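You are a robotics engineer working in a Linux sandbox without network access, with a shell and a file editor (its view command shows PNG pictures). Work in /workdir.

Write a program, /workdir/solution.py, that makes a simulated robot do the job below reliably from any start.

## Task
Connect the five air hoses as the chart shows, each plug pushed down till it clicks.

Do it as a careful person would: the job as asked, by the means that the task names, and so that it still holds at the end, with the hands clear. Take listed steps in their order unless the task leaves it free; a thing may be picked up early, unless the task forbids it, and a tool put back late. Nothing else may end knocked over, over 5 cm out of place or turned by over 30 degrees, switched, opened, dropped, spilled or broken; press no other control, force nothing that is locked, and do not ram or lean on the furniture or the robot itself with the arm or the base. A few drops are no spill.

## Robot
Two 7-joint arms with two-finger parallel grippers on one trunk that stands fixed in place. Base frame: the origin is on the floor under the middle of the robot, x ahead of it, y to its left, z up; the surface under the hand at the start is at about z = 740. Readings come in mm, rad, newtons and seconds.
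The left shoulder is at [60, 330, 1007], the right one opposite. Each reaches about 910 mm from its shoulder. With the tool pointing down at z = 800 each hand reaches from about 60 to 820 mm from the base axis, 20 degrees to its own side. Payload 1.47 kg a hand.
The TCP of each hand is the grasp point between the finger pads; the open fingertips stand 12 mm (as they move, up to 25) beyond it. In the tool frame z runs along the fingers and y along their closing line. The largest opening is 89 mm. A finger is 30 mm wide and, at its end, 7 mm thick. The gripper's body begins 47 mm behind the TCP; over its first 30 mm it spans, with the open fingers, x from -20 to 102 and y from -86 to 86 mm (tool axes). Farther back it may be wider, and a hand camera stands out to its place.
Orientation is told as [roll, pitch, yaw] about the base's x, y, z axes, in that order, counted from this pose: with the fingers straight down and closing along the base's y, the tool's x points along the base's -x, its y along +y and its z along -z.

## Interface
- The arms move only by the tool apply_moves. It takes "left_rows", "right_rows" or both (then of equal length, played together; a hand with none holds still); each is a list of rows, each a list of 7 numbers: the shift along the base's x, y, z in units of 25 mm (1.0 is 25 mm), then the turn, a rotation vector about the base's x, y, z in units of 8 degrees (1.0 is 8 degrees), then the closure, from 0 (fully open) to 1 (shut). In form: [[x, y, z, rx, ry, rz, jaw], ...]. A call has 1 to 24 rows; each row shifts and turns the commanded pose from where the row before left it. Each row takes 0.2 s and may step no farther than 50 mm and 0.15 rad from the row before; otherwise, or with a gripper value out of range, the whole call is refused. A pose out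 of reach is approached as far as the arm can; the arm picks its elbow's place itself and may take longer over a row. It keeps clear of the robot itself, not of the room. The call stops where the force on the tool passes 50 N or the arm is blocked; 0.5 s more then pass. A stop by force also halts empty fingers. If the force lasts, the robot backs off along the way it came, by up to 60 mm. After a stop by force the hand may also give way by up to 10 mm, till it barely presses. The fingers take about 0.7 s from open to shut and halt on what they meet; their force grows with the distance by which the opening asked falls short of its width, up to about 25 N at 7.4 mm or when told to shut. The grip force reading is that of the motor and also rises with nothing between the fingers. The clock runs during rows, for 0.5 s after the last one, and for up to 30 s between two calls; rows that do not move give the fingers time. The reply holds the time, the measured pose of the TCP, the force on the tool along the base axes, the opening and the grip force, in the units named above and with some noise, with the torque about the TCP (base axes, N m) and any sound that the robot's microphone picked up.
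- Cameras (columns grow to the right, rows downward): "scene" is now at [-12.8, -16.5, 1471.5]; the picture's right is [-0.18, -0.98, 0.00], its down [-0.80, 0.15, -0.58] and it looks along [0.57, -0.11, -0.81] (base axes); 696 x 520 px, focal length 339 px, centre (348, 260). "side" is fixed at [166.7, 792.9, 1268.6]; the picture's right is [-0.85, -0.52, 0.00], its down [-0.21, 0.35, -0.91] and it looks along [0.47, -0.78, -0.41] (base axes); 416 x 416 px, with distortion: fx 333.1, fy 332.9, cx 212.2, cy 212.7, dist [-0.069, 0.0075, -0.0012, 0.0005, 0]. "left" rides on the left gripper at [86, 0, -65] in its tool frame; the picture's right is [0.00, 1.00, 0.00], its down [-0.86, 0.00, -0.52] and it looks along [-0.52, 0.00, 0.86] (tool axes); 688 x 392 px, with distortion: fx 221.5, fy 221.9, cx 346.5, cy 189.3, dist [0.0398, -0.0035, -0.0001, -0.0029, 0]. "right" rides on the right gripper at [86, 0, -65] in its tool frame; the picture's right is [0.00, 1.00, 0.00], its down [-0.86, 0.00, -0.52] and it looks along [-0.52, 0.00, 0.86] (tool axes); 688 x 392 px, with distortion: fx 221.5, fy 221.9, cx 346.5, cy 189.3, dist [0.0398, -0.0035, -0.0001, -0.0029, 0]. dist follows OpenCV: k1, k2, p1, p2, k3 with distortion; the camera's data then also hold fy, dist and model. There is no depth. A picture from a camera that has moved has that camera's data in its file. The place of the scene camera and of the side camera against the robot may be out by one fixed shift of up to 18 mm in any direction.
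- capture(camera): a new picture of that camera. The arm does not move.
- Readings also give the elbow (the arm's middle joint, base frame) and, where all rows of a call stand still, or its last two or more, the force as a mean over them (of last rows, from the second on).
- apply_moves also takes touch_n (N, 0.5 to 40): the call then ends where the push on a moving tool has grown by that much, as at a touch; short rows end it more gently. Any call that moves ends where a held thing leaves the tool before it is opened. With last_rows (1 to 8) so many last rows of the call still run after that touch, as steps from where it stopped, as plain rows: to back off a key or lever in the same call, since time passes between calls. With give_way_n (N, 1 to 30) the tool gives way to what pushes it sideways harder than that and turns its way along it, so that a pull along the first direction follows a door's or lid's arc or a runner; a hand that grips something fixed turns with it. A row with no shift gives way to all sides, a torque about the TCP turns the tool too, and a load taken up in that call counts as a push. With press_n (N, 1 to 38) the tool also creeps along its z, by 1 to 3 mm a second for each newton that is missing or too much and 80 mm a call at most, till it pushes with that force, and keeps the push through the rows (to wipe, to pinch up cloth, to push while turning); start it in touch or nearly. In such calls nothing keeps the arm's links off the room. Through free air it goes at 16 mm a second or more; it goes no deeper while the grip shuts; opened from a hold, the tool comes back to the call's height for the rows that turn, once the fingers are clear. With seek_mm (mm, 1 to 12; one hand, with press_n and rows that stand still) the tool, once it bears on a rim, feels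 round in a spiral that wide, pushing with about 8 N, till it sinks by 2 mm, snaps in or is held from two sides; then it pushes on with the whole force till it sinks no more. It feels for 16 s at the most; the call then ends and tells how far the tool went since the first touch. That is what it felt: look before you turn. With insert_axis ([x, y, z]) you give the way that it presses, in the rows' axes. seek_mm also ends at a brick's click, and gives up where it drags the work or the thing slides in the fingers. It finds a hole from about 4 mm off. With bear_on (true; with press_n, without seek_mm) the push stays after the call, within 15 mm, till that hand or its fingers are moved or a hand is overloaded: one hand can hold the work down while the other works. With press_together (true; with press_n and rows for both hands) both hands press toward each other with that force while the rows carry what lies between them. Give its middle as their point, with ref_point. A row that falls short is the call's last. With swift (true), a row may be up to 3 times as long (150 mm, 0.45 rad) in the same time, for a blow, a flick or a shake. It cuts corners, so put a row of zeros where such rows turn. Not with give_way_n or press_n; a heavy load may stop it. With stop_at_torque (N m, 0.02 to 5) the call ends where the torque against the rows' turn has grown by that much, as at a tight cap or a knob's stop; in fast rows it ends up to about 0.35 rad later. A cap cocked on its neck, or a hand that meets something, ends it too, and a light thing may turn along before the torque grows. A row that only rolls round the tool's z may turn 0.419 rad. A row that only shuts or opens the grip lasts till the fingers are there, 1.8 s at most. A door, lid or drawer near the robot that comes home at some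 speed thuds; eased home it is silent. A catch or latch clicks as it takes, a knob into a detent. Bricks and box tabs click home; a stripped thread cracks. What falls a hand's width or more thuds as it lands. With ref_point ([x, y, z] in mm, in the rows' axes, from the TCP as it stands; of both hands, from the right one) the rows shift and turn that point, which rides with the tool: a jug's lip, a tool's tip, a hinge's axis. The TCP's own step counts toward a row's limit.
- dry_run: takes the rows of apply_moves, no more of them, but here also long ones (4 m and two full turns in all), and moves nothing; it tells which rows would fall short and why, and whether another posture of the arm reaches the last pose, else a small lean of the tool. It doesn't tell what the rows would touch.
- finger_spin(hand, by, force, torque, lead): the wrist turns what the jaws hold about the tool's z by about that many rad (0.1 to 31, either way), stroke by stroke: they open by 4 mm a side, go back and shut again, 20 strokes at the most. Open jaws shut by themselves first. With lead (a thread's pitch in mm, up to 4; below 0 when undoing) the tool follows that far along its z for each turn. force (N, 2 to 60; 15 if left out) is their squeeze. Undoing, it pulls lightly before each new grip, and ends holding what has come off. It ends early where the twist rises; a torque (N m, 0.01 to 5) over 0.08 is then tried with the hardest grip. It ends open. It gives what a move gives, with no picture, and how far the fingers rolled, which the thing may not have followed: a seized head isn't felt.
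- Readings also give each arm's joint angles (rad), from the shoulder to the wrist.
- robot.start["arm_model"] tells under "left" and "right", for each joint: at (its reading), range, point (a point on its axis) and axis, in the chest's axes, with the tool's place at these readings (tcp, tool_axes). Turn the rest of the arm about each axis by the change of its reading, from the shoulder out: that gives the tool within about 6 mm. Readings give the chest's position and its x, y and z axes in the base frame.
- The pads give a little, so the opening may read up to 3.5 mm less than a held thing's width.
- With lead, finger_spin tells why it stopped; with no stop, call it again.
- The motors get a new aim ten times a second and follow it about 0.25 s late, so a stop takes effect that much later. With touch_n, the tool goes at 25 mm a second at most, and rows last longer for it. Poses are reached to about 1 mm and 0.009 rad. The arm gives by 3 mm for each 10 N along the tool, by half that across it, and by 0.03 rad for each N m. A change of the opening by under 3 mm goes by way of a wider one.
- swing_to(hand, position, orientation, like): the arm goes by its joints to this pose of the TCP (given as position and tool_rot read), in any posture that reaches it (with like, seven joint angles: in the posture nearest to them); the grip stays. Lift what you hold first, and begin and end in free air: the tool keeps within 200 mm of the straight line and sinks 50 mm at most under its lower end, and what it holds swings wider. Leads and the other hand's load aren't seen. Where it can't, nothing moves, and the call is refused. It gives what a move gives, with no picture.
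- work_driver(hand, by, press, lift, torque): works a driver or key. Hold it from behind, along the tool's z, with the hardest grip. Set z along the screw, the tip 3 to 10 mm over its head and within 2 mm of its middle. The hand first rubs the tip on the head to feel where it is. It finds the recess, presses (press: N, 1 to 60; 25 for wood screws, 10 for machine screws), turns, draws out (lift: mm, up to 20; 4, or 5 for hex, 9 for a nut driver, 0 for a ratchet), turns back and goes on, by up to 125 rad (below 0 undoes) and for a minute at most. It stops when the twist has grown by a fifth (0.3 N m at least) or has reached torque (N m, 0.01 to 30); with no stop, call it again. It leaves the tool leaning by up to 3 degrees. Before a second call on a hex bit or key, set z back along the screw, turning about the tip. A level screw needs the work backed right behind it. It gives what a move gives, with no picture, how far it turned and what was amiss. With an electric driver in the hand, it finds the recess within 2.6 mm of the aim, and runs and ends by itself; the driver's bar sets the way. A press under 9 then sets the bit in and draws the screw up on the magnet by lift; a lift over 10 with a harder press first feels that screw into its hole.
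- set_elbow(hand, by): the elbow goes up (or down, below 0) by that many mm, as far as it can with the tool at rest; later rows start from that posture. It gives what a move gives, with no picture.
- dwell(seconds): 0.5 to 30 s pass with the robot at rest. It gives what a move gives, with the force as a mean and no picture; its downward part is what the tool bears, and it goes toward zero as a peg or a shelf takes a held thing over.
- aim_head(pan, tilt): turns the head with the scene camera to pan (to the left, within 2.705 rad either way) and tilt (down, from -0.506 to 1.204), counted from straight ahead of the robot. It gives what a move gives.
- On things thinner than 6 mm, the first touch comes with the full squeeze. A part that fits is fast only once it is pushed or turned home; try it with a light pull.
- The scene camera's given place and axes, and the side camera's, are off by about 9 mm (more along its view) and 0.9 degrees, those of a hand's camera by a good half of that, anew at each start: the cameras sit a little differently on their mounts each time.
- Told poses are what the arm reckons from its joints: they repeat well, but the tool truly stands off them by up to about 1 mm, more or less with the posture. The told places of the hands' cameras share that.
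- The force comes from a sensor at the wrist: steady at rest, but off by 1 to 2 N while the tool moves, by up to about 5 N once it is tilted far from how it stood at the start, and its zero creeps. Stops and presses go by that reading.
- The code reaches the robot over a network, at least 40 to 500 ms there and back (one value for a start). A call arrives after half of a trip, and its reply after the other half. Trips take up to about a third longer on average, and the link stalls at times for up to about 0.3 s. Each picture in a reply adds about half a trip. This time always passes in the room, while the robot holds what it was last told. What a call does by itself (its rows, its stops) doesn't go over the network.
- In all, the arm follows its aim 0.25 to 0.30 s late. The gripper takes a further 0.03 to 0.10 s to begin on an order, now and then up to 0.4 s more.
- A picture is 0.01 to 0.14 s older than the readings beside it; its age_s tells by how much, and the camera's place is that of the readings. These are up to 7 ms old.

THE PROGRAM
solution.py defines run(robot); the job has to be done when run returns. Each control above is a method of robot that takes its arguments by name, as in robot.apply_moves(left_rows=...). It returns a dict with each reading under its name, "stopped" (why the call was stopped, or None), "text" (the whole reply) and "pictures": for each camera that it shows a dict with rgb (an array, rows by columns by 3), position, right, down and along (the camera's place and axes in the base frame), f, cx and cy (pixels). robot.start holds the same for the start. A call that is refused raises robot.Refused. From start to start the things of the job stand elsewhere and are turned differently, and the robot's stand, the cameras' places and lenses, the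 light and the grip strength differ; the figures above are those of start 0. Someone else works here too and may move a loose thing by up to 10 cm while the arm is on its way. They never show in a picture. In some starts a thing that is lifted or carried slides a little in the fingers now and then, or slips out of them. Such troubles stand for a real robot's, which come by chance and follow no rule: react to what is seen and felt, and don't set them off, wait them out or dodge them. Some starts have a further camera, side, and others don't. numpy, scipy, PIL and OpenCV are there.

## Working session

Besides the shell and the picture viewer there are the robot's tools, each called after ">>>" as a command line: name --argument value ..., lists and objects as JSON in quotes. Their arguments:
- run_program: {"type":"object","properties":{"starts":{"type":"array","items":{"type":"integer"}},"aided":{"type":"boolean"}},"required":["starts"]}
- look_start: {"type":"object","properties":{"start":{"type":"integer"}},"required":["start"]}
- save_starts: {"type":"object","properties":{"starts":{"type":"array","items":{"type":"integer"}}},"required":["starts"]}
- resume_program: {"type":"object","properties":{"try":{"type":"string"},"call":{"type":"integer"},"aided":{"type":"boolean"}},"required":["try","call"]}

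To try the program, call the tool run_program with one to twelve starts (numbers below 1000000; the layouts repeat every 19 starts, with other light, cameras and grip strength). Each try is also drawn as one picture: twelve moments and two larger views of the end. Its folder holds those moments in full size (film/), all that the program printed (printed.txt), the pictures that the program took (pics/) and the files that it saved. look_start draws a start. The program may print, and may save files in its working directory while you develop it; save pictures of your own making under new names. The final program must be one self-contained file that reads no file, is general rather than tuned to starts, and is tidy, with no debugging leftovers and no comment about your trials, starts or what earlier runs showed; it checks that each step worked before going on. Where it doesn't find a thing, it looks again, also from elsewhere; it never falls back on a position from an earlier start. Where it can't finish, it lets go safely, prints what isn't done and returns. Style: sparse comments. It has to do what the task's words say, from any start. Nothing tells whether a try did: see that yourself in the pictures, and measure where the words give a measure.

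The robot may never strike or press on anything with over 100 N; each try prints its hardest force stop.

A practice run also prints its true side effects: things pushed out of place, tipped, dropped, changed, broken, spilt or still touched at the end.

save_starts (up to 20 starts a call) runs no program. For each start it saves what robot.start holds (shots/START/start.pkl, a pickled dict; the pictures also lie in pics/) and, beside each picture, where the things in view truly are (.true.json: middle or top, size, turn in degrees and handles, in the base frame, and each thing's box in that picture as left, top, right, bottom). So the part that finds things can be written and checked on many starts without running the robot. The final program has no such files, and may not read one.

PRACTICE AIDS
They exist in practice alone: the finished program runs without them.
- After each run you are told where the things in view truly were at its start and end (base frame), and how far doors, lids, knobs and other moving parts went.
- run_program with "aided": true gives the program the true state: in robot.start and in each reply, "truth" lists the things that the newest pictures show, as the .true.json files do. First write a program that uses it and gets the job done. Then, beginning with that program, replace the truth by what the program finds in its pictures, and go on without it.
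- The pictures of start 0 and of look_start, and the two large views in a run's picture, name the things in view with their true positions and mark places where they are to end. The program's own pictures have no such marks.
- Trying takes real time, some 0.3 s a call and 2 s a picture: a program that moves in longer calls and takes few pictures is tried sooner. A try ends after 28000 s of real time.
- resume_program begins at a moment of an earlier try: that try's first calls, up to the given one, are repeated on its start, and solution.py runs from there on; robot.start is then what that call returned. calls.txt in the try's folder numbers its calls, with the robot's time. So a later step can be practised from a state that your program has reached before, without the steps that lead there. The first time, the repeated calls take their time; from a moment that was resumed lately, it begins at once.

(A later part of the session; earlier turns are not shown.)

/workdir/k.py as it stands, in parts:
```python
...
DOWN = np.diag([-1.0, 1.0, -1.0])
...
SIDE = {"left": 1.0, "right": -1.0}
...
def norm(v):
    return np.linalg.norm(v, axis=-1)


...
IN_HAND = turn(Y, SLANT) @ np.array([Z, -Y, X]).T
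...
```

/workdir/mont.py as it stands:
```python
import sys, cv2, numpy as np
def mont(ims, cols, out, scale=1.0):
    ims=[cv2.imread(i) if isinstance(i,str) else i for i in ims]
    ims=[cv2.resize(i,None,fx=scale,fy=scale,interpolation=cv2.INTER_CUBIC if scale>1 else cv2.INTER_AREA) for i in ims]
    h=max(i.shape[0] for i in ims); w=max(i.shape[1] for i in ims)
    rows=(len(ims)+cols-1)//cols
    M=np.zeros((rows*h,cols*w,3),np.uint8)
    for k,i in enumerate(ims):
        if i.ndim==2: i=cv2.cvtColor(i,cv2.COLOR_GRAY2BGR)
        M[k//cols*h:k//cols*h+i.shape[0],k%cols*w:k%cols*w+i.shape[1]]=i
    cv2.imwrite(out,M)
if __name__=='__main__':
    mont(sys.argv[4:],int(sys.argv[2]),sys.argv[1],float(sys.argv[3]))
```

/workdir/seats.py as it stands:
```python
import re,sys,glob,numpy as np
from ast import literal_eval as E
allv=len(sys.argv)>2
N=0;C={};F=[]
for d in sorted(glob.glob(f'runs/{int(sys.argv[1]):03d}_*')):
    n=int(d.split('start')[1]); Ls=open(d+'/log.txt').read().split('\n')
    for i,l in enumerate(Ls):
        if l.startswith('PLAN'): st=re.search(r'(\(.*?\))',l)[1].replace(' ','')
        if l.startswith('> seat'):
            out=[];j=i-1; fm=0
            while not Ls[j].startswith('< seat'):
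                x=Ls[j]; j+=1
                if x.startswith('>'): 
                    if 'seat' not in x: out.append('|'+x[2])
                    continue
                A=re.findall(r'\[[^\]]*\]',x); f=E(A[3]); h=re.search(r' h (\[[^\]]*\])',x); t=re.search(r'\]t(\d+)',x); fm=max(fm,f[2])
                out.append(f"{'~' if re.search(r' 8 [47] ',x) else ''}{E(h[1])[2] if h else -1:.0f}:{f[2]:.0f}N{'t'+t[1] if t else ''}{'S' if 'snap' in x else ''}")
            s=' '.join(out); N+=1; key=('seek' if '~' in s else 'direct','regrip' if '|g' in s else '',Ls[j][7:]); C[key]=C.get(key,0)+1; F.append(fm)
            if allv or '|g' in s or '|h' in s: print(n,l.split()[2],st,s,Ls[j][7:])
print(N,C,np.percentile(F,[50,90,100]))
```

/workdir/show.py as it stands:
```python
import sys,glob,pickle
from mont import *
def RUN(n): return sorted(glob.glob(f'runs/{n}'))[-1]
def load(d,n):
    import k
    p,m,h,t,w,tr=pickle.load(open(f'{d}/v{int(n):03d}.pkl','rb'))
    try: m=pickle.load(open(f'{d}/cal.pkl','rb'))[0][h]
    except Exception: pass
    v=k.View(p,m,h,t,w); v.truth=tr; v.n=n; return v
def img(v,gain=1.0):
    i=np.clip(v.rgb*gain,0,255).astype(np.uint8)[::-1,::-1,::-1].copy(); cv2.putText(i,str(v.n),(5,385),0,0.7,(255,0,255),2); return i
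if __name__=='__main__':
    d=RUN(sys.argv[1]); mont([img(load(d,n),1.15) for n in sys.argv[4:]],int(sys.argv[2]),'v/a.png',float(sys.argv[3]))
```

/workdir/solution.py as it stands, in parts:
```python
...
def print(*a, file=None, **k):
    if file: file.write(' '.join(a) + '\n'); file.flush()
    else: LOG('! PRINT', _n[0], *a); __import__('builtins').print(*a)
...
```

View /workdir/v/a.png

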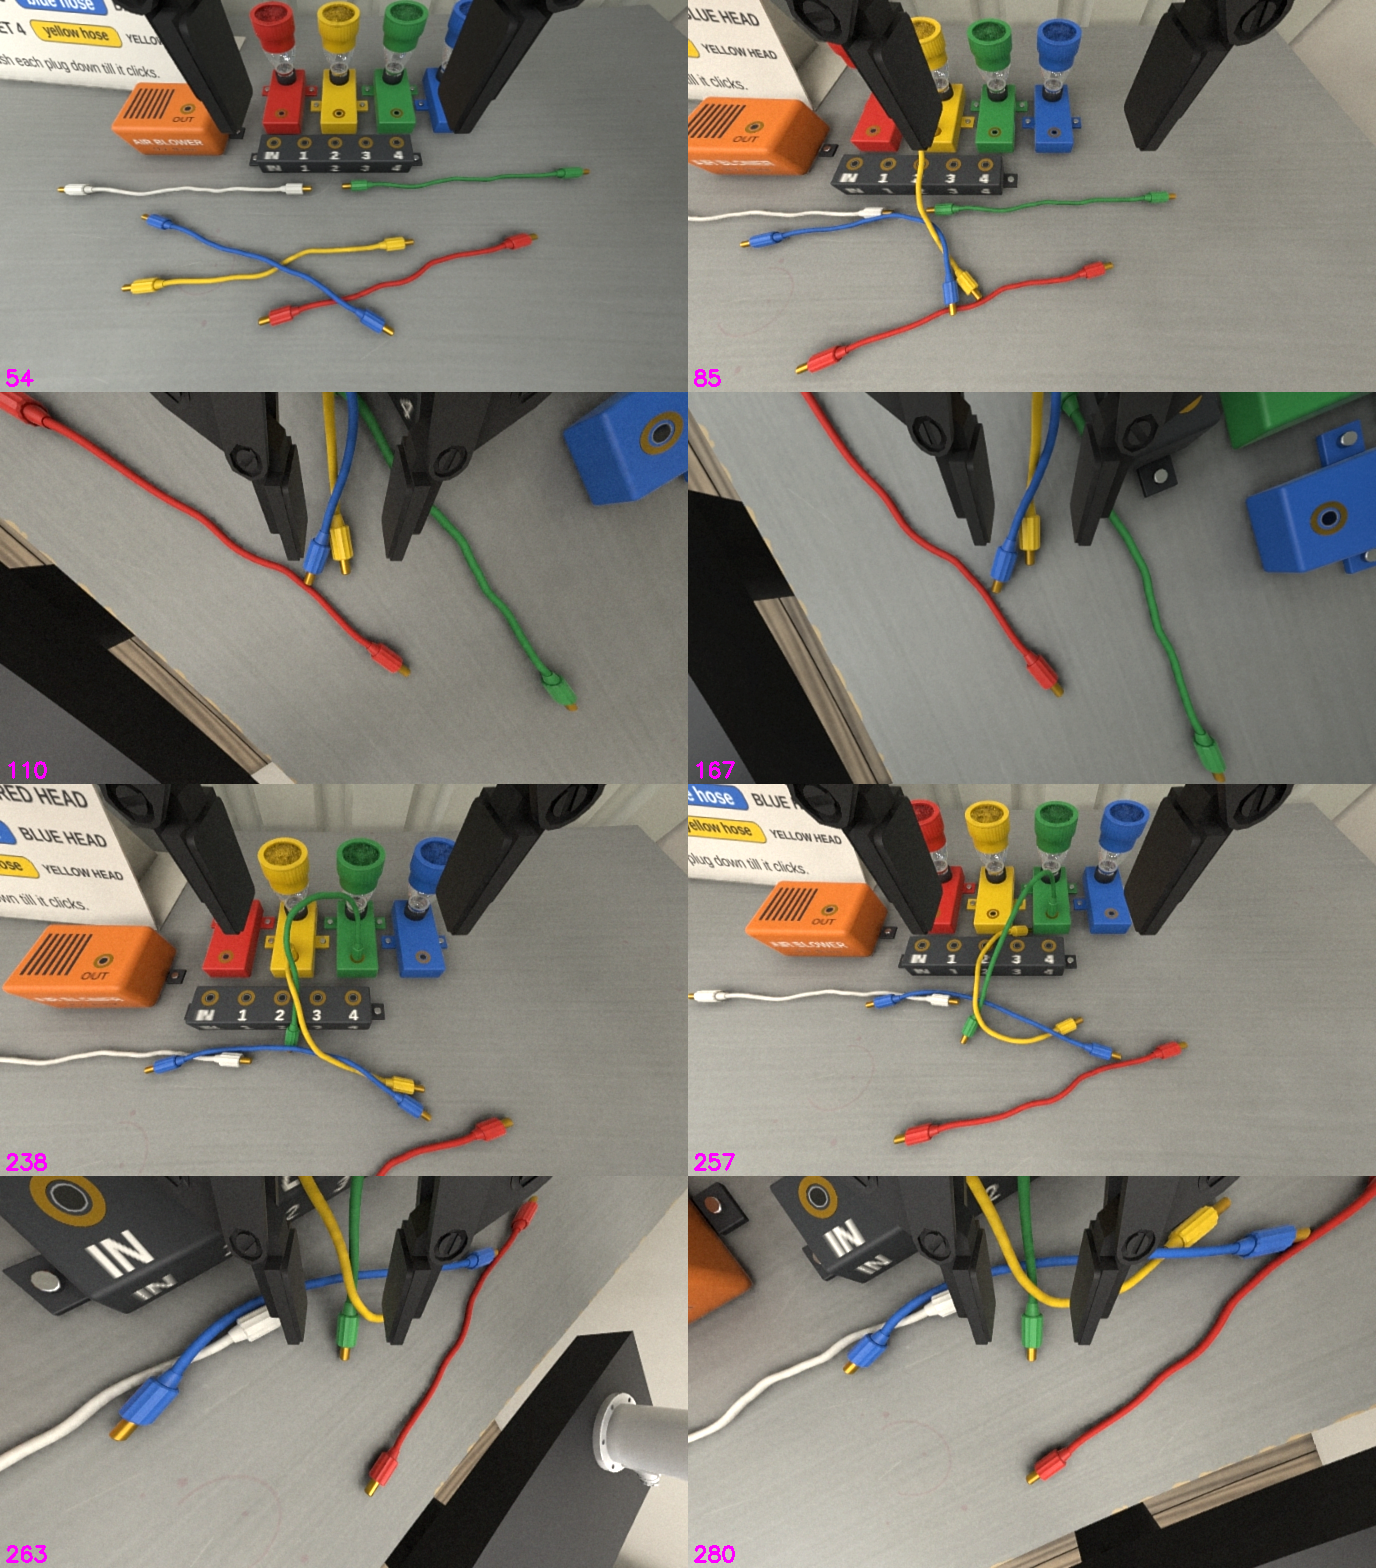

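```bash
cd /workdir && ./S 11 580 0 345 150 | sed 's/ err 999//g' | grep -v '^> put\|^> seat'; echo; ./S 11 582 225 400 150 | sed 's/ err 999//g'| grep -v '^> put'; echo; ./S 11 587 230 330 150 | sed 's/ err 999//g'| grep -v '^> put'
```

```text
> survey 0
CAL [677.9,-51.1,772.2] [-4.63,4.17,1.58,0.01,-0.01,-0.01] [1.7,-2.9,8.0,0.0,0.0,-0.0]
< find_ends (463,-260,749 w-88 d-6 m.97) (509,43,749 w80 d-6 m.97)
PLAN r Grasp (0, 0) (509,43,749 w80 d-6 m.97) cost 19.08 19.08 [[556,-8,820,115,50],[603,-57,826,150,90],[745,-56,811,150,90]]
< take (514,42,748 w78 d-1 m.98)
< seat True
< find_ends (532,-186,752 w-147 d24 m.97)
PLAN r Grasp (0, 0) (532,-186,752 w-147 d24 m.97) cost 8.99 8.99 [[569,-164,826,-163,64],[603,-144,832,-180,90],[678,-144,817,-180,90]]
! PRINT 94 yellow hose: the fingers did not close on the plug alone
< find_ends (531,-193,750 w-153 d13 m.97)
PLAN r Grasp (0, 0) (531,-193,750 w-153 d13 m.97) cost 71.71 71.71 [[568,-143,824,-166,59],[603,-94,832,-180,90],[678,-144,817,-180,90]]
< take (531,-193,750 w-153 d13 m.98)
< seat False
! PRINT 128 yellow hose: the plug did not click
< find_ends (534,-190,749 w-153 d8 m.98)
NOPLAN 1.59 130
PLAN r Pinch (-4, 0) (534,-190,749 w-153 d8 m.98) cost 135.13 135.13 [[512,-141,791,-160,57],[512,-141,786,-160,57]]
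> shift 138 yellow['4']
< take (536,-189,749 w-152 d14 m.95)
< find_ends (509,-141,752 w-163 d16 m.98)
PLAN r Grasp (0, 0) (509,-141,752 w-163 d16 m.98) cost 9.17 9.17 [[558,-142,825,-171,60],[603,-144,832,-180,90],[678,-144,817,-180,90]]
< take (509,-141,752 w-163 d17 m.99)
< seat False
! PRINT 180 yellow hose: the plug did not click
< find_ends (513,-141,749 w-166 d10 m.97)
PLAN r Grasp (0, -10) (513,-141,749 w-166 d10 m.97) cost 67.48 117.46 [[560,-142,824,-178,57],[603,-144,832,-180,90],[678,-144,817,-180,90]]
< take (513,-141,750 w-166 d12 m.98)
< seat False
! PRINT 230 yellow hose: the plug did not click
< find_ends (517,-143,749 w-173 d11 m.97)
PLAN r Grasp (0, 0) (517,-143,749 w-173 d11 m.97) cost 127.32 127.32 [[562,-144,824,-176,58],[603,-144,832,-180,90],[678,-144,817,-180,90]]
< take (517,-143,749 w-173 d10 m.99)
< seat False
! PRINT 265 yellow hose: the plug did not click
< find_ends (508,-147,748 w-168 d-1 m.97)
NOPLAN 2.02 208.00
PLAN r Pinch (-4, 0) (508,-147,748 w-168 d-1 m.97) cost 134.39 134.39 [[571,37,788,-208,57],[571,37,785,-208,57]]
> shift 276 yellow['4']
< take (509,-147,748 w-169 d6 m.95)
< find_ends (630,-141,750 w-73 d-10 m.93) (596,121,750 w92 d17 m.91)
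NOPLAN 2.96 130
PLAN l Pinch (-4, 0) (596,121,750 w92 d17 m.91) cost 53.80 53.80 [[449,185,792,119,57],[449,185,786,119,57]]
> shift 297 green['green', '1']
< take (595,121,750 w92 d16 m.93)
< find_ends (442,189,747 w106 d0 m.95) (591,-36,748 w-40 d-4 m.82)
PLAN l Grasp (0, 0) (442,189,747 w106 d0 m.95) cost 80.13 135.84 [[576,398,820,106,57],[603,-52,826,120,90],[746,-152,811,120,90]]
< take (442,190,748 w106 d-1 m.96)
< seat False

> seat 226
< seat True
< find_ends (473,-124,753 w-124 d28 m.98)
PLAN r Grasp (0, 0) (473,-124,753 w-124 d28 m.98) cost 7.35 7.35 [[489,-87,826,-152,67],[502,-52,833,-180,90],[577,-52,818,-180,90]]
< take (473,-124,753 w-124 d27 m.99)
> seat 252
< seat False
! PRINT 265 red hose: the plug did not click
< find_ends (475,-120,753 w-124 d27 m.98)
PLAN r Grasp (25, 0) (475,-120,753 w-124 d27 m.98) cost 44.73 44.73 [[490,-85,826,-152,66],[502,-52,833,-180,90],[577,-52,818,-180,90]]
< take (475,-120,753 w-124 d27 m.99)
> seat 284
< seat True
< find_ends (506,-22,747 w-95 d-0 m.95) (539,287,747 w84 d-1 m.95)
NOPLAN 9.00 130
PLAN l Pinch (-4, 180) (506,-22,747 w-95 d-0 m.95) cost 13.36 13.36 [[438,-138,788,77,57],[438,-138,785,77,57]]
> shift 306 white['blower', 'IN']
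< take (505,-20,749 w-94 d1 m.93)
< find_ends (434,-145,747 w-102 d-0 m.96) (513,156,747 w75 d0 m.95)
PLAN l Grasp (0, 0) (513,156,747 w75 d0 m.95) cost 24.58 24.58 [[477,173,820,75,57],[502,212,860,160,90],[614,162,845,160,90]]
< take (513,156,748 w75 d-1 m.91)
> seat 335
< seat True
< find_ends (501,3,757 w-167 d38 m.97)
PLAN l Grasp (25, 0) (501,3,757 w-167 d38 m.97) cost 17.71 17.71 [[503,22,828,-174,72],[502,40,832,-180,90],[577,40,817,-180,90]]
< take (501,3,756 w-168 d36 m.98)
> seat 362
< seat False
! PRINT 376 white hose: the plug did not click
< find_ends (506,-1,758 w-162 d44 m.97)
PLAN l Grasp (0, 0) (506,-1,758 w-162 d44 m.97) cost 35.93 35.93 [[505,20,829,-171,74],[502,40,832,-180,90],[577,40,817,-180,90]]
< take (505,-1,758 w-163 d43 m.97)
> seat 395

< seat True
< find_ends (451,99,748 w99 d-4 m.98) (491,-207,748 w-83 d-2 m.98)
PLAN l Grasp (0, 0) (451,99,748 w99 d-4 m.98) cost 21.82 21.82 [[510,125,820,99,57],[605,140,827,160,90],[747,140,812,160,90]]
< take (452,99,749 w98 d-1 m.99)
> seat 256
< seat False
! PRINT 271 red hose: the plug did not click
< find_ends (449,97,748 w98 d2 m.98)
PLAN l Grasp (0, 0) (449,97,748 w98 d2 m.98) cost 81.89 81.89 [[510,125,820,98,57],[605,140,827,160,90],[747,140,812,160,90]]
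< take (450,97,748 w98 d-0 m.99)
> seat 293
< seat True
< find_ends (625,-32,756 w-108 d35 m.93)
NOPLAN 1.74 130
NOPLAN 9.00 inf
! PRINT 304 red hose: no hand can get at the plug
< find_ends (626,-32,754 w-110 d31 m.93)
PLAN l Grasp (50, -10) (626,-32,754 w-110 d31 m.93) cost 174.66 174.66 [[615,10,827,-150,68],[605,50,833,-180,90],[680,50,818,-180,90]]
< take (624,-32,757 w-105 d38 m.95)
> seat 322
< seat True
```

```bash
cd /workdir && ./L 11 582 247 257 | cut -c1-200; ./L 11 582 357 366 | cut -c1-200; ./L 11 587 251 260 | cut -c1-200; ./L 11 580 325 334 | cut -c1-200
```

```text
248 ap r [482.0,-112.5,806.7] F[0.2,0.2,-0.9] w 26.70
249 ap r [481.8,-112.8,775.7] F[-0.3,0.2,-0.4] w 26.70 8
250 ap r [481.7,-112.8,776.7] F[-0.1,0.1,-0.6] w 16.10
< take Plug([473.8,-124.3,753.1] way -124 dip 27 m 0.99) err 999 held [-1.0,0.0,24.0]
251 ap r [562.5,-50.7,836.4] F[-0.6,0.4,-0.5] w 16.10
252 ap r [563.1,-52.5,824.8] F[-0.3,0.0,-0.9] w 16.10 h [-0.0,-0.9,32.7] T [-10.0,-80.0,-30.0]
> seat 252
253 ap r [562.6,-51.2,814.5] F[-0.9,1.2,-0.4] w 16.10 5 h [-0.5,0.5,22.4] T [-20.0,-40.0,-40.0]  TOUCH
254 ap r [558.6,-49.5,806.7] F[-0.2,1.1,-1.5] w 16.10 8 4 h [-3.9,1.7,15.1] T [10.0,-110.0,-50.0]  it sank and bears again, or is held from two sides
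> push 254
255 ap r [560.6,-50.2,807.1] F[-6.2,-1.8,5.4] w 16.10 h [-2.6,1.4,15.0] T [-50.0,40.0,-50.0]
256 ap r [562.3,-50.1,806.6] F[-8.8,-1.2,9.9] w 16.10 h [-0.8,1.6,14.5] T [-50.0,-30.0,-40.0]
257 ap r [562.8,-49.9,806.4] F[-9.7,-1.0,13.3] w 16.10 h [-0.4,1.7,14.3] T [-30.0,-90.0,-40.0]
358 ap l [512.9,22.7,808.0] F[-1.6,0.5,1.2] w 26.40
359 ap l [511.1,10.4,781.3] F[-1.3,0.4,0.9] w 26.40 8
360 ap l [511.0,10.6,781.4] F[-1.4,0.3,1.0] w 15.50
< take Plug([501.6,3.4,756.3] way -168 dip 36 m 0.98) err 999 held [-1.2,0.0,25.1]
361 ap l [562.3,40.5,837.3] F[0.5,-0.7,-0.4] w 15.50
362 ap l [562.3,40.6,825.5] F[0.4,-0.8,-0.3] w 15.50 h [-0.1,0.1,32.6] T [100.0,50.0,40.0]
> seat 362
363 ap l [562.2,40.8,816.0] F[0.1,-0.1,0.0] w 15.50 5 h [-0.1,0.3,23.2] T [100.0,90.0,20.0]  TOUCH
364 ap l [562.8,41.4,810.3] F[1.0,-0.5,-1.1] w 15.50 8 4 h [0.8,1.0,17.7] T [100.0,20.0,30.0]  it sank and bears again, or is held from two sides
> push 364
365 ap l [563.3,41.5,810.5] F[0.0,1.4,4.3] w 15.50 h [1.0,1.1,17.7] T [190.0,0.0,70.0]
366 ap l [563.2,41.4,810.3] F[-0.7,2.9,8.6] w 15.50 h [1.0,1.1,17.6] T [260.0,-20.0,80.0]
252 ap l [455.6,75.5,796.8] F[1.2,-0.9,0.7] w 26.40
253 ap l [456.2,76.6,766.1] F[1.1,-1.1,0.7] w 26.40 8
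254 ap l [456.2,76.6,766.2] F[1.0,-0.9,1.3] w 15.90
< take Plug([452.5,99.5,749.0] way 98 dip -1 m 0.99) err 999 held [-3.6,-0.0,26.3]
255 ap l [730.6,144.6,832.2] F[0.5,0.1,0.1] w 15.90
256 ap l [730.2,146.3,818.8] F[0.7,0.1,0.3] w 15.90 h [-0.1,0.8,31.9] T [0.0,140.0,-20.0]
> seat 256
257 ap l [730.8,145.7,812.5] F[0.7,0.1,0.9] w 15.90 5 h [0.3,0.0,25.6] T [10.0,150.0,-20.0]  TOUCH
258 ap l [725.3,149.4,805.4] F[2.3,-0.7,-1.1] w 15.90 8 4 h [-5.1,3.3,18.7] T [-20.0,110.0,-10.0]  it sank and bears again, or is held from two sides
> push 258
259 ap l [729.9,146.6,805.2] F[-2.4,0.7,2.7] w 15.60 h [-0.6,0.9,18.3] T [20.0,270.0,-40.0]
260 ap l [730.8,145.8,804.8] F[-2.4,0.8,4.3] w 15.60 h [0.4,0.3,17.9] T [30.0,240.0,-30.0]
325 ap l [449.2,167.6,796.6] F[0.3,0.5,0.3] w 26.90
326 ap l [449.3,166.9,766.4] F[0.2,0.6,0.2] w 26.90 8
327 ap l [449.4,166.8,766.4] F[0.2,0.7,0.4] w 16.00
< take Plug([442.8,190.0,748.0] way 106 dip -1 m 0.96) err 999 held [-4.6,0.0,27.6]
328 ap l [584.7,184.6,848.1] F[0.1,0.3,-0.2] w 16.00
329 ap l [736.9,-135.5,831.3] F[0.3,0.0,-0.6] w 16.00
330 ap l [735.8,-135.5,818.5] F[0.6,-0.1,0.0] w 16.00 h [-0.5,0.1,32.1] T [-70.0,60.0,-70.0]
> seat 330
331 ap l [737.3,-136.2,811.9] F[0.5,-0.1,0.6] w 16.00 5 h [1.1,-0.7,25.5] T [-40.0,40.0,-40.0]  TOUCH
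332 ap l [735.3,-131.1,805.3] F[1.7,-0.4,-0.5] w 16.00 8 4 h [-1.0,4.2,19.1] T [-40.0,30.0,-60.0]  it sank and bears again, or is held from two sides
> push 332
333 ap l [736.5,-134.2,805.7] F[-2.0,2.5,2.3] w 16.00 h [0.2,1.4,19.2] T [10.0,170.0,-60.0]
334 ap l [737.4,-135.7,804.7] F[-1.3,2.5,3.9] w 15.50 h [1.1,-0.3,18.4] T [-20.0,70.0,-20.0]
```

```bash
cd /workdir && python3 seats.py 9 all | awk '{printf "%s %s %s %s %s %s|", $1,$3,$4,$5,$6,$7; if (NR%3==0) print ""}' | sed 's/|p//g; s/(0,0) //g' | cut -c1-200; python3 seats.py 9 | tail -1; python3 seats.py 11 all | awk '{printf "%s %s %s %s; ", $1,$5,$6,$NF; if (NR%8==0) print ""}' | sed 's/|p//g; s/True//g'
```

```text
190 32:0Nt1 24:1Nt1 ~13:2Nt1S |190 32:0Nt4 21:-2Nt2  21:3Nt3|190 32:0Nt1 22:5Nt1 ~13:0Nt3S |
190 32:0Nt1 20:1Nt0  18:3Nt1|190 32:0Nt1 20:-2Nt1  20:1Nt1|190 33:0Nt2 21:4Nt1  18:5Nt1|
190 32:0Nt1 20:0Nt1  20:5Nt0|190 32:0Nt7 22:1Nt6 ~14:8Nt3 |190 (0,-5) 32:0Nt5 21:4Nt5 ~16:-0Nt6 |
190 (-25,-10) 32:0Nt5 21:4Nt4  18:5Nt4|191 32:0Nt2 23:0Nt2 ~16:1Nt4 |191 32:0Nt3 21:-3Nt2 ~14:8Nt2 |
191 32:-0Nt0 20:-2Nt1  20:3Nt1|191 31:0Nt1 21:0Nt1 ~12:0Nt2S |191 32:-0Nt3 20:3Nt2  20:5Nt2|
191 32:0Nt5 24:0Nt3 ~12:0Nt2S |191 32:0Nt1 21:4Nt1  18:6Nt0|191 33:0Nt8 22:0Nt6 ~13:7Nt3 |
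191 (0,-5) 32:-0Nt3 19:-0Nt3  19:4Nt3|191 33:-0Nt4 20:1Nt3  18:3Nt3|193 33:0Nt1 23:0Nt2 ~16:0Nt1 |
193 32:0Nt2 24:0Nt2 ~18:0Nt4 |193 32:-0Nt0 21:0Nt1  20:4Nt1|193 32:0Nt2 21:4Nt2  18:4Nt2|
193 32:0Nt0 24:1Nt0 ~13:1Nt2 |193 (-25,0) 32:0Nt2 24:0Nt2 ~17:-1Nt3 |193 33:0Nt1 23:0Nt1 ~17:1Nt0 |
193 32:-0Nt3 20:-1Nt4  20:3Nt3|193 (0,5) 32:1Nt5 23:2Nt5 ~11:2Nt2 |193 32:1Nt3 23:1Nt4 ~12:10Nt7 |
194 32:0Nt2 24:1Nt2 ~17:0Nt4 |194 32:0Nt2 23:-4Nt1 ~17:-1Nt3S |194 32:-1Nt4 20:-3Nt3  20:-0Nt3|
194 32:-1Nt4 24:-0Nt4 ~17:-1Nt3 |194 32:-0Nt3 20:3Nt2  19:5Nt2|194 (-25,0) 32:-0Nt0 21:4Nt1  19:4Nt1|
194 (0,-10) 32:-0Nt2 24:-0Nt2 ~17:-0Nt2 |194 33:-0Nt6 22:-2Nt5 ~14:-1Nt5S |194 (0,-5) 32:-1Nt4 23:-0Nt4 ~17:1Nt5 |
194 33:-0Nt0 20:-2Nt1  20:3Nt0|195 32:0Nt2 25:1Nt2 ~18:0Nt3 |195 33:0Nt1 19:-2Nt1  19:3Nt1|
195 32:-0Nt1 21:4Nt0 ~13:0Nt3S |195 32:0Nt3 20:-1Nt2  20:3Nt3|195 32:0Nt4 19:-3Nt3  19:2Nt2|
195 (-25,0) 32:0Nt2 26:1Nt2 ~18:1Nt3 |195 32:1Nt4 25:1Nt5 ~18:2Nt7 |195 33:1Nt3 20:-2Nt2  20:3Nt1|
195 32:0Nt1 20:4Nt2  17:5Nt1|195 32:-0Nt1 24:-0Nt2 ~13:-0Nt0S |196 32:0Nt1 27:1Nt0 ~18:1Nt4 |
196 33:-0Nt3 21:1Nt3  19:3Nt3|196 32:0Nt1 25:0Nt1 ~18:1Nt3 |196 32:0Nt2 24:0Nt2 ~18:0Nt4 |
196 32:-0Nt1 26:1Nt0 ~18:1Nt6 |196 (-25,0) 32:0Nt1 24:1Nt1 ~17:1Nt3 |196 31:-0Nt1 23:1Nt0 ~16:1Nt1 |
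196 33:0Nt8 22:-1Nt7 ~12:-0Nt4S |196 32:0Nt1 22:0Nt2 ~15:1Nt3 |196 (25,0) 32:0Nt5 24:0Nt5 ~18:0Nt8 |
197 32:-0Nt1 24:0Nt2 ~13:0Nt4S |197 32:0Nt9 22:4Nt7 ~14:7Nt2 |197 32:0Nt1 21:-0Nt3 ~11:0Nt4S |
197 33:0Nt8 20:4Nt6  18:5Nt7|197 32:1Nt1 20:4Nt1  18:4Nt1|197 (-25,0) 31:1Nt1 21:4Nt1  18:5Nt1|
197 32:0Nt1 21:4Nt1 ~12:2Nt2S |197 32:0Nt7 21:4Nt5  18:5Nt6|197 (0,-10) 32:0Nt10 25:0Nt10 ~18:1Nt6 |
197 (0,-5) 32:-0Nt5 26:1Nt5 ~20:-0Nt11 |198 32:0Nt3 24:0Nt2 ~18:1Nt2 |198 32:0Nt6 29:1Nt7 ~22:-0Nt3 ~16:0Nt2S|
198 32:0Nt1 21:1Nt1  21:4Nt1|198 32:0Nt0 21:4Nt1 ~13:1Nt1S |198 33:-0Nt1 21:1Nt2 ~13:1Nt3S |
198 (-25,0) 33:-0Nt2 20:-2Nt2  20:1Nt3|198 32:-1Nt1 20:3Nt1  18:4Nt1|198 32:-0Nt6 21:0Nt6 ~14:6Nt4 |
198 32:-0Nt1 20:4Nt1  17:4Nt2|198 (25,0) 32:0Nt8 22:0Nt9 ~12:7Nt1 |201 32:-0Nt1 28:1Nt2 ~20:1Nt15 |
201 32:-0Nt4 20:3Nt3  19:6Nt3|201 31:-0Nt1 27:-0Nt1 ~18:1Nt3 |201 (0,5) 32:-0Nt1 20:3Nt1  18:5Nt1|
201 32:-1Nt1 25:-1Nt2 ~14:-0Nt4S |201 (-25,0) 32:-1Nt1 20:3Nt1  19:6Nt2|201 33:-1Nt1 22:-0Nt1 ~14:-1Nt3 |
201 32:-1Nt5 21:-1Nt5  21:4Nt5|201 31:-1Nt1 22:0Nt1 ~13:-1Nt2 |201 31:-1Nt3 26:-1Nt3 ~20:-1Nt6 |
204 32:-1Nt4 26:1Nt4 ~18:1Nt0 |204 (25,0) 32:-0Nt7 25:-3Nt4 ~18:1Nt3S |204 32:0Nt1 20:4Nt0  18:4Nt0|
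204 32:-0Nt1 20:-2Nt0  20:3Nt1|204 (0,5) 33:-0Nt5 24:-0Nt5 ~16:-0Nt4 |204 32:-1Nt3 20:-3Nt3  20:2Nt3|
204 31:-1Nt0 21:3Nt1  18:4Nt1|204 33:-0Nt7 21:-0Nt6  20:3Nt6|204 (0,-10) 32:-0Nt8 24:1Nt8 ~18:0Nt6 |
204 33:0Nt1 20:4Nt1  18:5Nt1|205 32:0Nt2 23:-1Nt3 ~13:0Nt2S |205 32:-0Nt5 19:2Nt3  18:5Nt3|
205 33:0Nt0 20:4Nt0  18:4Nt0|205 32:-0Nt5 20:3Nt4  17:3Nt4|205 33:-0Nt2 21:4Nt1 ~12:-0Nt7S |
205 32:-0Nt1 20:3Nt1  17:3Nt1|205 33:-1Nt1 20:3Nt1  17:4Nt1|205 32:-1Nt6 19:2Nt4  18:6Nt4|
205 31:-0Nt0 20:2Nt1  17:3Nt1|205 32:-0Nt1 24:0Nt1 ~17:-1Nt1 |208 32:0Nt1 24:1Nt1 ~16:2Nt2 |
208 32:0Nt2 25:0Nt2 ~18:1Nt3 |208 32:0Nt2 26:-0Nt3 ~14:1Nt2 |208 32:0Nt2 20:0Nt1  20:5Nt1|
208 32:0Nt1 24:-0Nt2 ~13:1Nt3S |208 32:0Nt2 23:0Nt2 ~13:0Nt1S |208 33:0Nt0 26:0Nt2 ~19:2Nt5 |
208 32:0Nt2 21:0Nt2  21:5Nt2|208 32:0Nt1 24:1Nt2 ~17:1Nt5 |208 33:0Nt1 26:1Nt0 ~18:0Nt2 |
120 '', 'True'): 69, ('direct', '',|
120 {('seek', '', 'True'): 69, ('direct', '', 'True'): 51} [11.7  15.91 20.8 ]
572 24:-0N ~13:0NS ; 572 27:0N ~21:-0N ; 572 26:1N ~20:-0N ; 572 24:0N ~17:0N ; 572 21:3N ~12:0NS ; 572 26:0N ~16:1N ; 572 24:0N ~17:0N ; 572 26:0N ~20:9N ; 
572 23:-0N ~11:-1NS ; 572 20:3N  ; 579 20:2N  ; 579 22:-0N ~16:0N ; 579 20:2N  ; 579 20:3N  ; 579 23:-1N ~12:1NS ; 579 21:4N ~14:2N ; 
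579 20:3N  ; 579 20:4N  ; 579 24:0N ~18:-0N ; 579 24:-0N ~17:0N ; 580 26:1N ~19:0N ; 580 24:1N ~18:1N False; 580 21:3N  False; 580 21:4N ~14:9N False; 
580 30:1N ~27:9N False; 580 26:1N ~19:-0N False; 580 26:1N ~21:1N ; 580 21:2N  ; 580 23:1N ~16:1N ; 580 21:-2N ~14:-1NS ; 580 26:1N ~18:2N ; 580 20:4N  ; 
580 22:4N ~13:0NS ; 580 23:0N ~11:1NS ; 580 25:2N ~18:1N ; 582 20:-4N  ; 582 21:-3N ~14:-1N ; 582 23:-1N ~12:-1NS ; 582 21:3N  ; 582 20:-1N  ; 
582 19:-0N  ; 582 20:-3N  ; 582 22:-0N ~15:-2N False; 582 20:4N  ; 582 20:-2N  ; 582 23:0N ~18:-1N False; 582 24:-0N ~16:-0N ; 583 25:0N ~17:-0N ; 
583 19:-3N  ; 583 24:0N ~12:1NS ; 583 20:3N  ; 583 20:3N  ; 583 21:0N ~12:0NS ; 583 22:0N ~13:-0N ; 583 19:-2N  ; 583 23:-1N ~14:5N ; 
583 24:-1N ~12:-1NS ; 584 20:4N  ; 584 22:1N ~10:0NS ; 584 28:1N ~17:6N False; 584 22:1N ~18:8N False; 584 24:1N ~17:2N ; 584 21:1N  ; 584 22:0N ~12:-0NS ; 
584 19:-2N  ; 584 24:-0N ~22:7N ; 584 25:-1N ~14:4N ; 584 24:-1N ~18:-1N ; 584 23:-0N ~16:-0N ; 584 28:2N ~17:6N False; 585 20:1N  ; 585 24:-0N ~19:0N ; 
585 20:7N  ; 585 20:-3N  ; 585 24:1N ~16:1N ; 585 24:0N ~13:7N ; 585 25:-0N ~12:9N ; 585 21:-0N  ; 585 21:4N ~12:6N ; 585 20:-0N  ; 
586 23:-0N ~16:0N ; 586 23:-3N ~16:10N ; 586 22:0N ~13:-0NS ; 586 22:1N ~16:-0N ; 586 25:1N ~13:0NS ; 586 21:4N  ; 586 20:4N  ; 586 20:-2N  ; 
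586 20:0N  ; 586 20:-3N  ; 587 23:-0N ~12:0NS ; 587 26:1N ~21:10N ; 587 24:-0N ~17:0N ; 587 20:-1N  ; 587 24:-0N ~15:8N ; 587 21:0N  ; 
587 26:1N ~19:-1N False; 587 21:1N ~13:1NS ; 587 29:1N ~23:1N ; 587 24:1N ~17:1N ; 587 20:-4N  ; 588 21:4N  ; 588 26:1N ~19:0N ; 588 22:1N ~16:1N ; 
588 26:0N ~18:-2N ; 588 20:4N  ; 588 25:0N ~18:-1N ; 588 25:-0N ~19:-0N ; 588 21:3N  ; 588 22:2N ~13:-2NS ; 588 22:-2N ~11:-2NS ; 111 62, ('direct', 28.9]; 
```

```bash
cd /workdir && ls runs/011_start580 | grep -E '^v(0[5-9]|1[0-9]|2[0-9]|3[0-3])' | sed 's/v//; s/.pkl//' | tr '\n' ' '; cat > V <<'E'
#!/bin/bash
# V run start cols scale calls... (nearest saved view at or after each call)
d=$(printf "%03d_start%s" $1 $2); c=$3; s=$4; shift 4; L=""
for n in "$@"; do L="$L $(ls runs/$d | grep -E '^v[0-9]+.pkl' | sed 's/v0*//; s/.pkl//' | sort -n | awk -v n=$n '$1>=n{print; exit}')"; done
python3 show.py $d $c $s $L
E
chmod +x V; ./V 11 580 2 0.9 53 84 91 108 160 292
```

```text
052 055 061 063 082 085 089 091 099 102 106 108 133 136 140 142 152 155 159 161 185 188 210 212 235 238 242 244 271 274 278 280 290 293 299 301 311 314 322 324 
```

View /workdir/v/a.png

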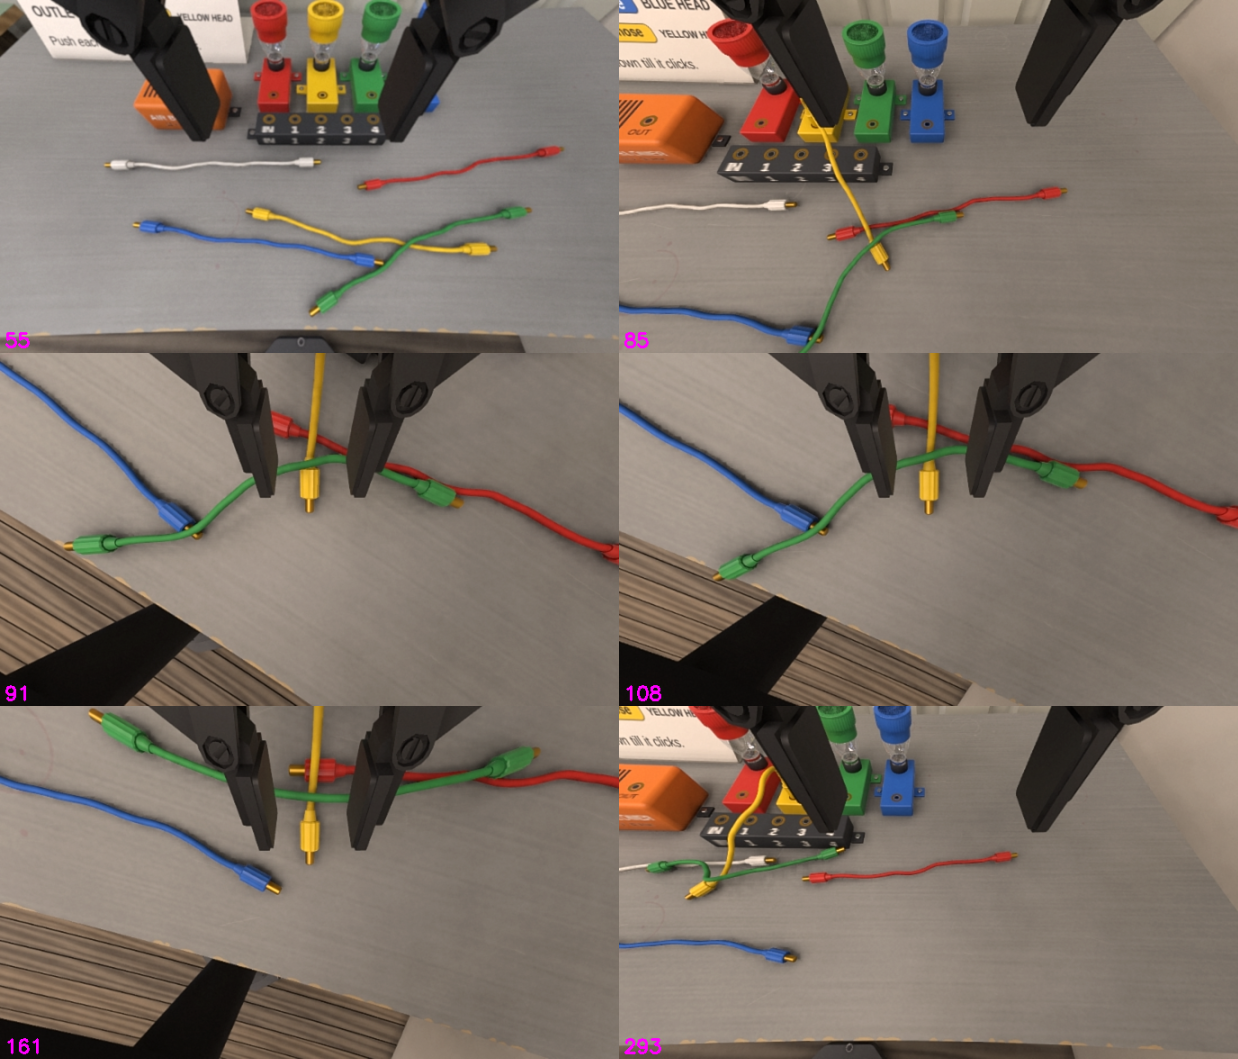

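```bash
cd /workdir && cat > probe2.py <<'E'


def run(robot):
    state = dict(robot.start)
    for hand in SIDE:
        if 10 < state[hand + "_grip_width"] < 20:
            r = robot.capture(camera=hand)
            p = np.array(state[hand + "_position"]); R = Rotation.from_euler("xyz", state[hand + "_tool_rot"]).as_matrix() @ DOWN
            for x in r["truth"]:
                if "plug" in x["name"] and norm(x["centre"] - p) < 60:
                    print(x["name"], x["centre"], "tilt", x.get("tilt"), "in hand", np.round((x["centre"] - p) @ R - 3 * IN_HAND[:, 0], 1))
E
cat k.py probe2.py > solution.py; sed -n '250,254p' runs/011_start582/calls.txt | cut -c1-150
```

```text
250 408.3 s apply_moves
251 412.6 s apply_moves
252 414.3 s apply_moves
253 416.6 s apply_moves
254 431.1 s apply_moves
```

>>> resume_program --try "011_start582" --call 252 --aided true

```text
start 582: the program ran to its end; ended at 415 s after 1 calls; force stops 0; side effects: ah red hose b is still touched; picture: runs/012_start582/film.png
truly, at the start (base frame, mm): white air hose middle [525.0, 134.0, 744.0]; white hose plug middle [541.0, 288.0, 748.0], turned 174.0 degrees; white hose plug middle [508.0, -21.0, 748.0], turned 174.0 degrees; green air hose middle [515.0, -295.0, 744.0]; green hose plug middle [513.0, -140.0, 748.0], turned -179.0 degrees; green hose plug middle [516.0, -451.0, 748.0], turned -179.0 degrees; red air hose middle [369.0, -242.0, 744.0]; red hose plug middle [371.0, -87.0, 748.0], turned 0.0 degrees; red hose plug middle [365.0, -398.0, 748.0], turned 178.0 degrees; blue air hose middle [436.0, 108.0, 744.0]; blue hose plug middle [421.0, 263.0, 748.0], turned -178.0 degrees; blue hose plug middle [451.0, -47.0, 748.0], turned -175.0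 degrees; yellow air hose middle [367.0, -67.0, 746.0]; yellow hose plug middle [317.0, 76.0, 748.0], turned 34.0 degrees; yellow hose plug middle [356.0, -217.0, 748.0], turned -178.0 degrees
truly, at the end (base frame, mm): white air hose middle [525.0, 134.0, 744.0]; white hose plug middle [541.0, 288.0, 748.0], turned 174.0 degrees; white hose plug middle [508.0, -21.0, 748.0], turned 174.0 degrees; green air hose middle [606.0, -85.0, 854.0]; green hose plug middle [578.0, -4.0, 782.0], turned 156.0 degrees; green hose plug middle [645.0, -150.0, 777.0], turned -121.0 degrees; red air hose middle [618.0, -8.0, 871.0]; red hose plug middle [645.0, 40.0, 777.0], turned -21.0 degrees; red hose plug middle [582.0, -52.0, 803.0], turned 44.0 degrees; blue air hose middle [610.0, -173.0, 855.0]; blue hose plug middle [579.0, -96.0, 783.0], turned 54.0 degrees; blue hose plug middle [645.0, -245.0, 776.0], turned -160.0 degrees; yellow air hose middle [623.0, -88.0, 858.0]; yellow hose plug middle [645.0, -55.0, 776.0], turned -18.0 degrees; yellow hose plug middle [578.0, -142.0, 783.0], turned 59.0 degrees
red hose plug [582.0, -52.0, 803.0] tilt 8 in hand [-5.5  0.4 26. ]
```

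>>> resume_program --try "011_start582" --call 250 --aided true

```text
start 582: the program ran to its end; ended at 409 s after 1 calls; force stops 0; side effects: ah red hose b is still touched; ah red hose is still touched; picture: runs/013_start582/film.png
truly, at the start (base frame, mm): white air hose middle [525.0, 134.0, 744.0]; white hose plug middle [541.0, 288.0, 748.0], turned 174.0 degrees; white hose plug middle [508.0, -21.0, 748.0], turned 174.0 degrees; green air hose middle [515.0, -295.0, 744.0]; green hose plug middle [513.0, -140.0, 748.0], turned -179.0 degrees; green hose plug middle [516.0, -451.0, 748.0], turned -179.0 degrees; red air hose middle [369.0, -242.0, 744.0]; red hose plug middle [371.0, -87.0, 748.0], turned 0.0 degrees; red hose plug middle [365.0, -398.0, 748.0], turned 178.0 degrees; blue air hose middle [436.0, 108.0, 744.0]; blue hose plug middle [421.0, 263.0, 748.0], turned -178.0 degrees; blue hose plug middle [451.0, -47.0, 748.0], turned -175.0 degrees; yellow air hose middle [367.0, -67.0, 746.0]; yellow hose plug middle [317.0, 76.0, 748.0], turned 34.0 degrees; yellow hose plug middle [356.0, -217.0, 748.0], turned -178.0 degrees
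truly, at the end (base frame, mm): white air hose middle [525.0, 134.0, 744.0]; white hose plug middle [541.0, 288.0, 748.0], turned 174.0 degrees; white hose plug middle [508.0, -21.0, 748.0], turned 174.0 degrees; green air hose middle [604.0, -85.0, 854.0]; green hose plug middle [578.0, -4.0, 782.0], turned 156.0 degrees; green hose plug middle [645.0, -150.0, 777.0], turned -121.0 degrees; red air hose middle [565.0, -25.0, 814.0]; red hose plug middle [645.0, 40.0, 777.0], turned -21.0 degrees; red hose plug middle [476.0, -122.0, 751.0], turned 127.0 degrees; blue air hose middle [609.0, -173.0, 855.0]; blue hose plug middle [579.0, -96.0, 783.0], turned 54.0 degrees; blue hose plug middle [645.0, -245.0, 776.0], turned -160.0 degrees; yellow air hose middle [621.0, -88.0, 858.0]; yellow hose plug middle [645.0, -55.0, 776.0], turned -18.0 degrees; yellow hose plug middle [578.0, -142.0, 783.0], turned 59.0 degrees
red hose plug [476.0, -122.0, 751.0] tilt 72 in hand [-5.5 -0.3 25.3]
```

```bash
cd /workdir && ls runs/013_start582 runs/013_start582/film runs/013_start582/pics | head -40; python3 -c "
from PIL import Image; print(Image.open('runs/013_start582/film.png').size)"; ./L 11 582 243 251 f | cut -c1-220
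```

```text
runs/013_start582:
calls.txt
film
film.png
pics
printed.txt
solution.py

runs/013_start582/film:
00_0s.png
01_20s.png
02_43s.png
03_68s.png
04_88s.png
05_112s.png
06_137s.png
07_195s.png
08_240s.png
09_282s.png
10_351s.png
11_409s.png

runs/013_start582/pics:
288_right.json
288_right.png
(1280, 1000)
  244 ap r 401.10 [409.3,-68.2,858.9] [0.0,0.51,0.98] [-0.29,1.06,1.42,1.73,-0.89,1.84,-2.77] [-0.2,0.3,-1.0] w 39.70
  246 ap r 402.80 [475.1,-122.8,830.1] [-0.0,0.5,0.98] [-0.36,1.09,1.34,1.67,-1.0,1.81,-2.93] [-0.1,0.1,-0.6] w 39.70
  248 ap r 404.90 [482.0,-112.5,806.7] [0.01,0.52,0.98] [-0.29,1.13,1.28,1.6,-1.01,1.81,-2.94] [0.2,0.2,-0.9] w 26.70
  249 ap r 407.20 [481.8,-112.8,775.7] [0.0,0.53,0.98] [-0.28,1.18,1.25,1.6,-1.06,1.78,-2.93] [-0.3,0.2,-0.4] w 26.70 8
  250 ap r 408.30 [481.7,-112.8,776.7] [0.0,0.53,0.98] [-0.28,1.18,1.25,1.6,-1.06,1.78,-2.93] [-0.1,0.1,-0.6] w 16.10
< take Plug([473.8,-124.3,753.1] way -124 dip 27 m 0.99) err 999 held [-1.0,0.0,24.0]
  251 ap r 412.60 [562.5,-50.7,836.4] [-0.01,-0.57,0.0] [-0.59,0.95,1.36,2.11,-1.74,1.06,-1.5] [-0.6,0.4,-0.5] w 16.10
```

```bash
cd /workdir && ./V 11 582 2 1 245 247 && python3 -c "
import cv2,numpy as np
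a=cv2.imread('v/a.png'); b=cv2.imread('runs/013_start582/pics/288_right.png')[::-1,::-1]; f=cv2.imread('runs/013_start582/film/11_409s.png'); print(a.shape,b.shape,f.shape)
f=cv2.resize(f,(int(f.shape[1]*392/f.shape[0]),392)); row=np.zeros((392,a.shape[1],3),np.uint8); row[:,:688]=b; w=min(688,f.shape[1]); row[:,688:688+w]=f[:,:w]
cv2.imwrite('v/b.png',np.vstack([a,row]))"
```

```text
(392, 1376, 3) (392, 688, 3) (400, 640, 3)
```

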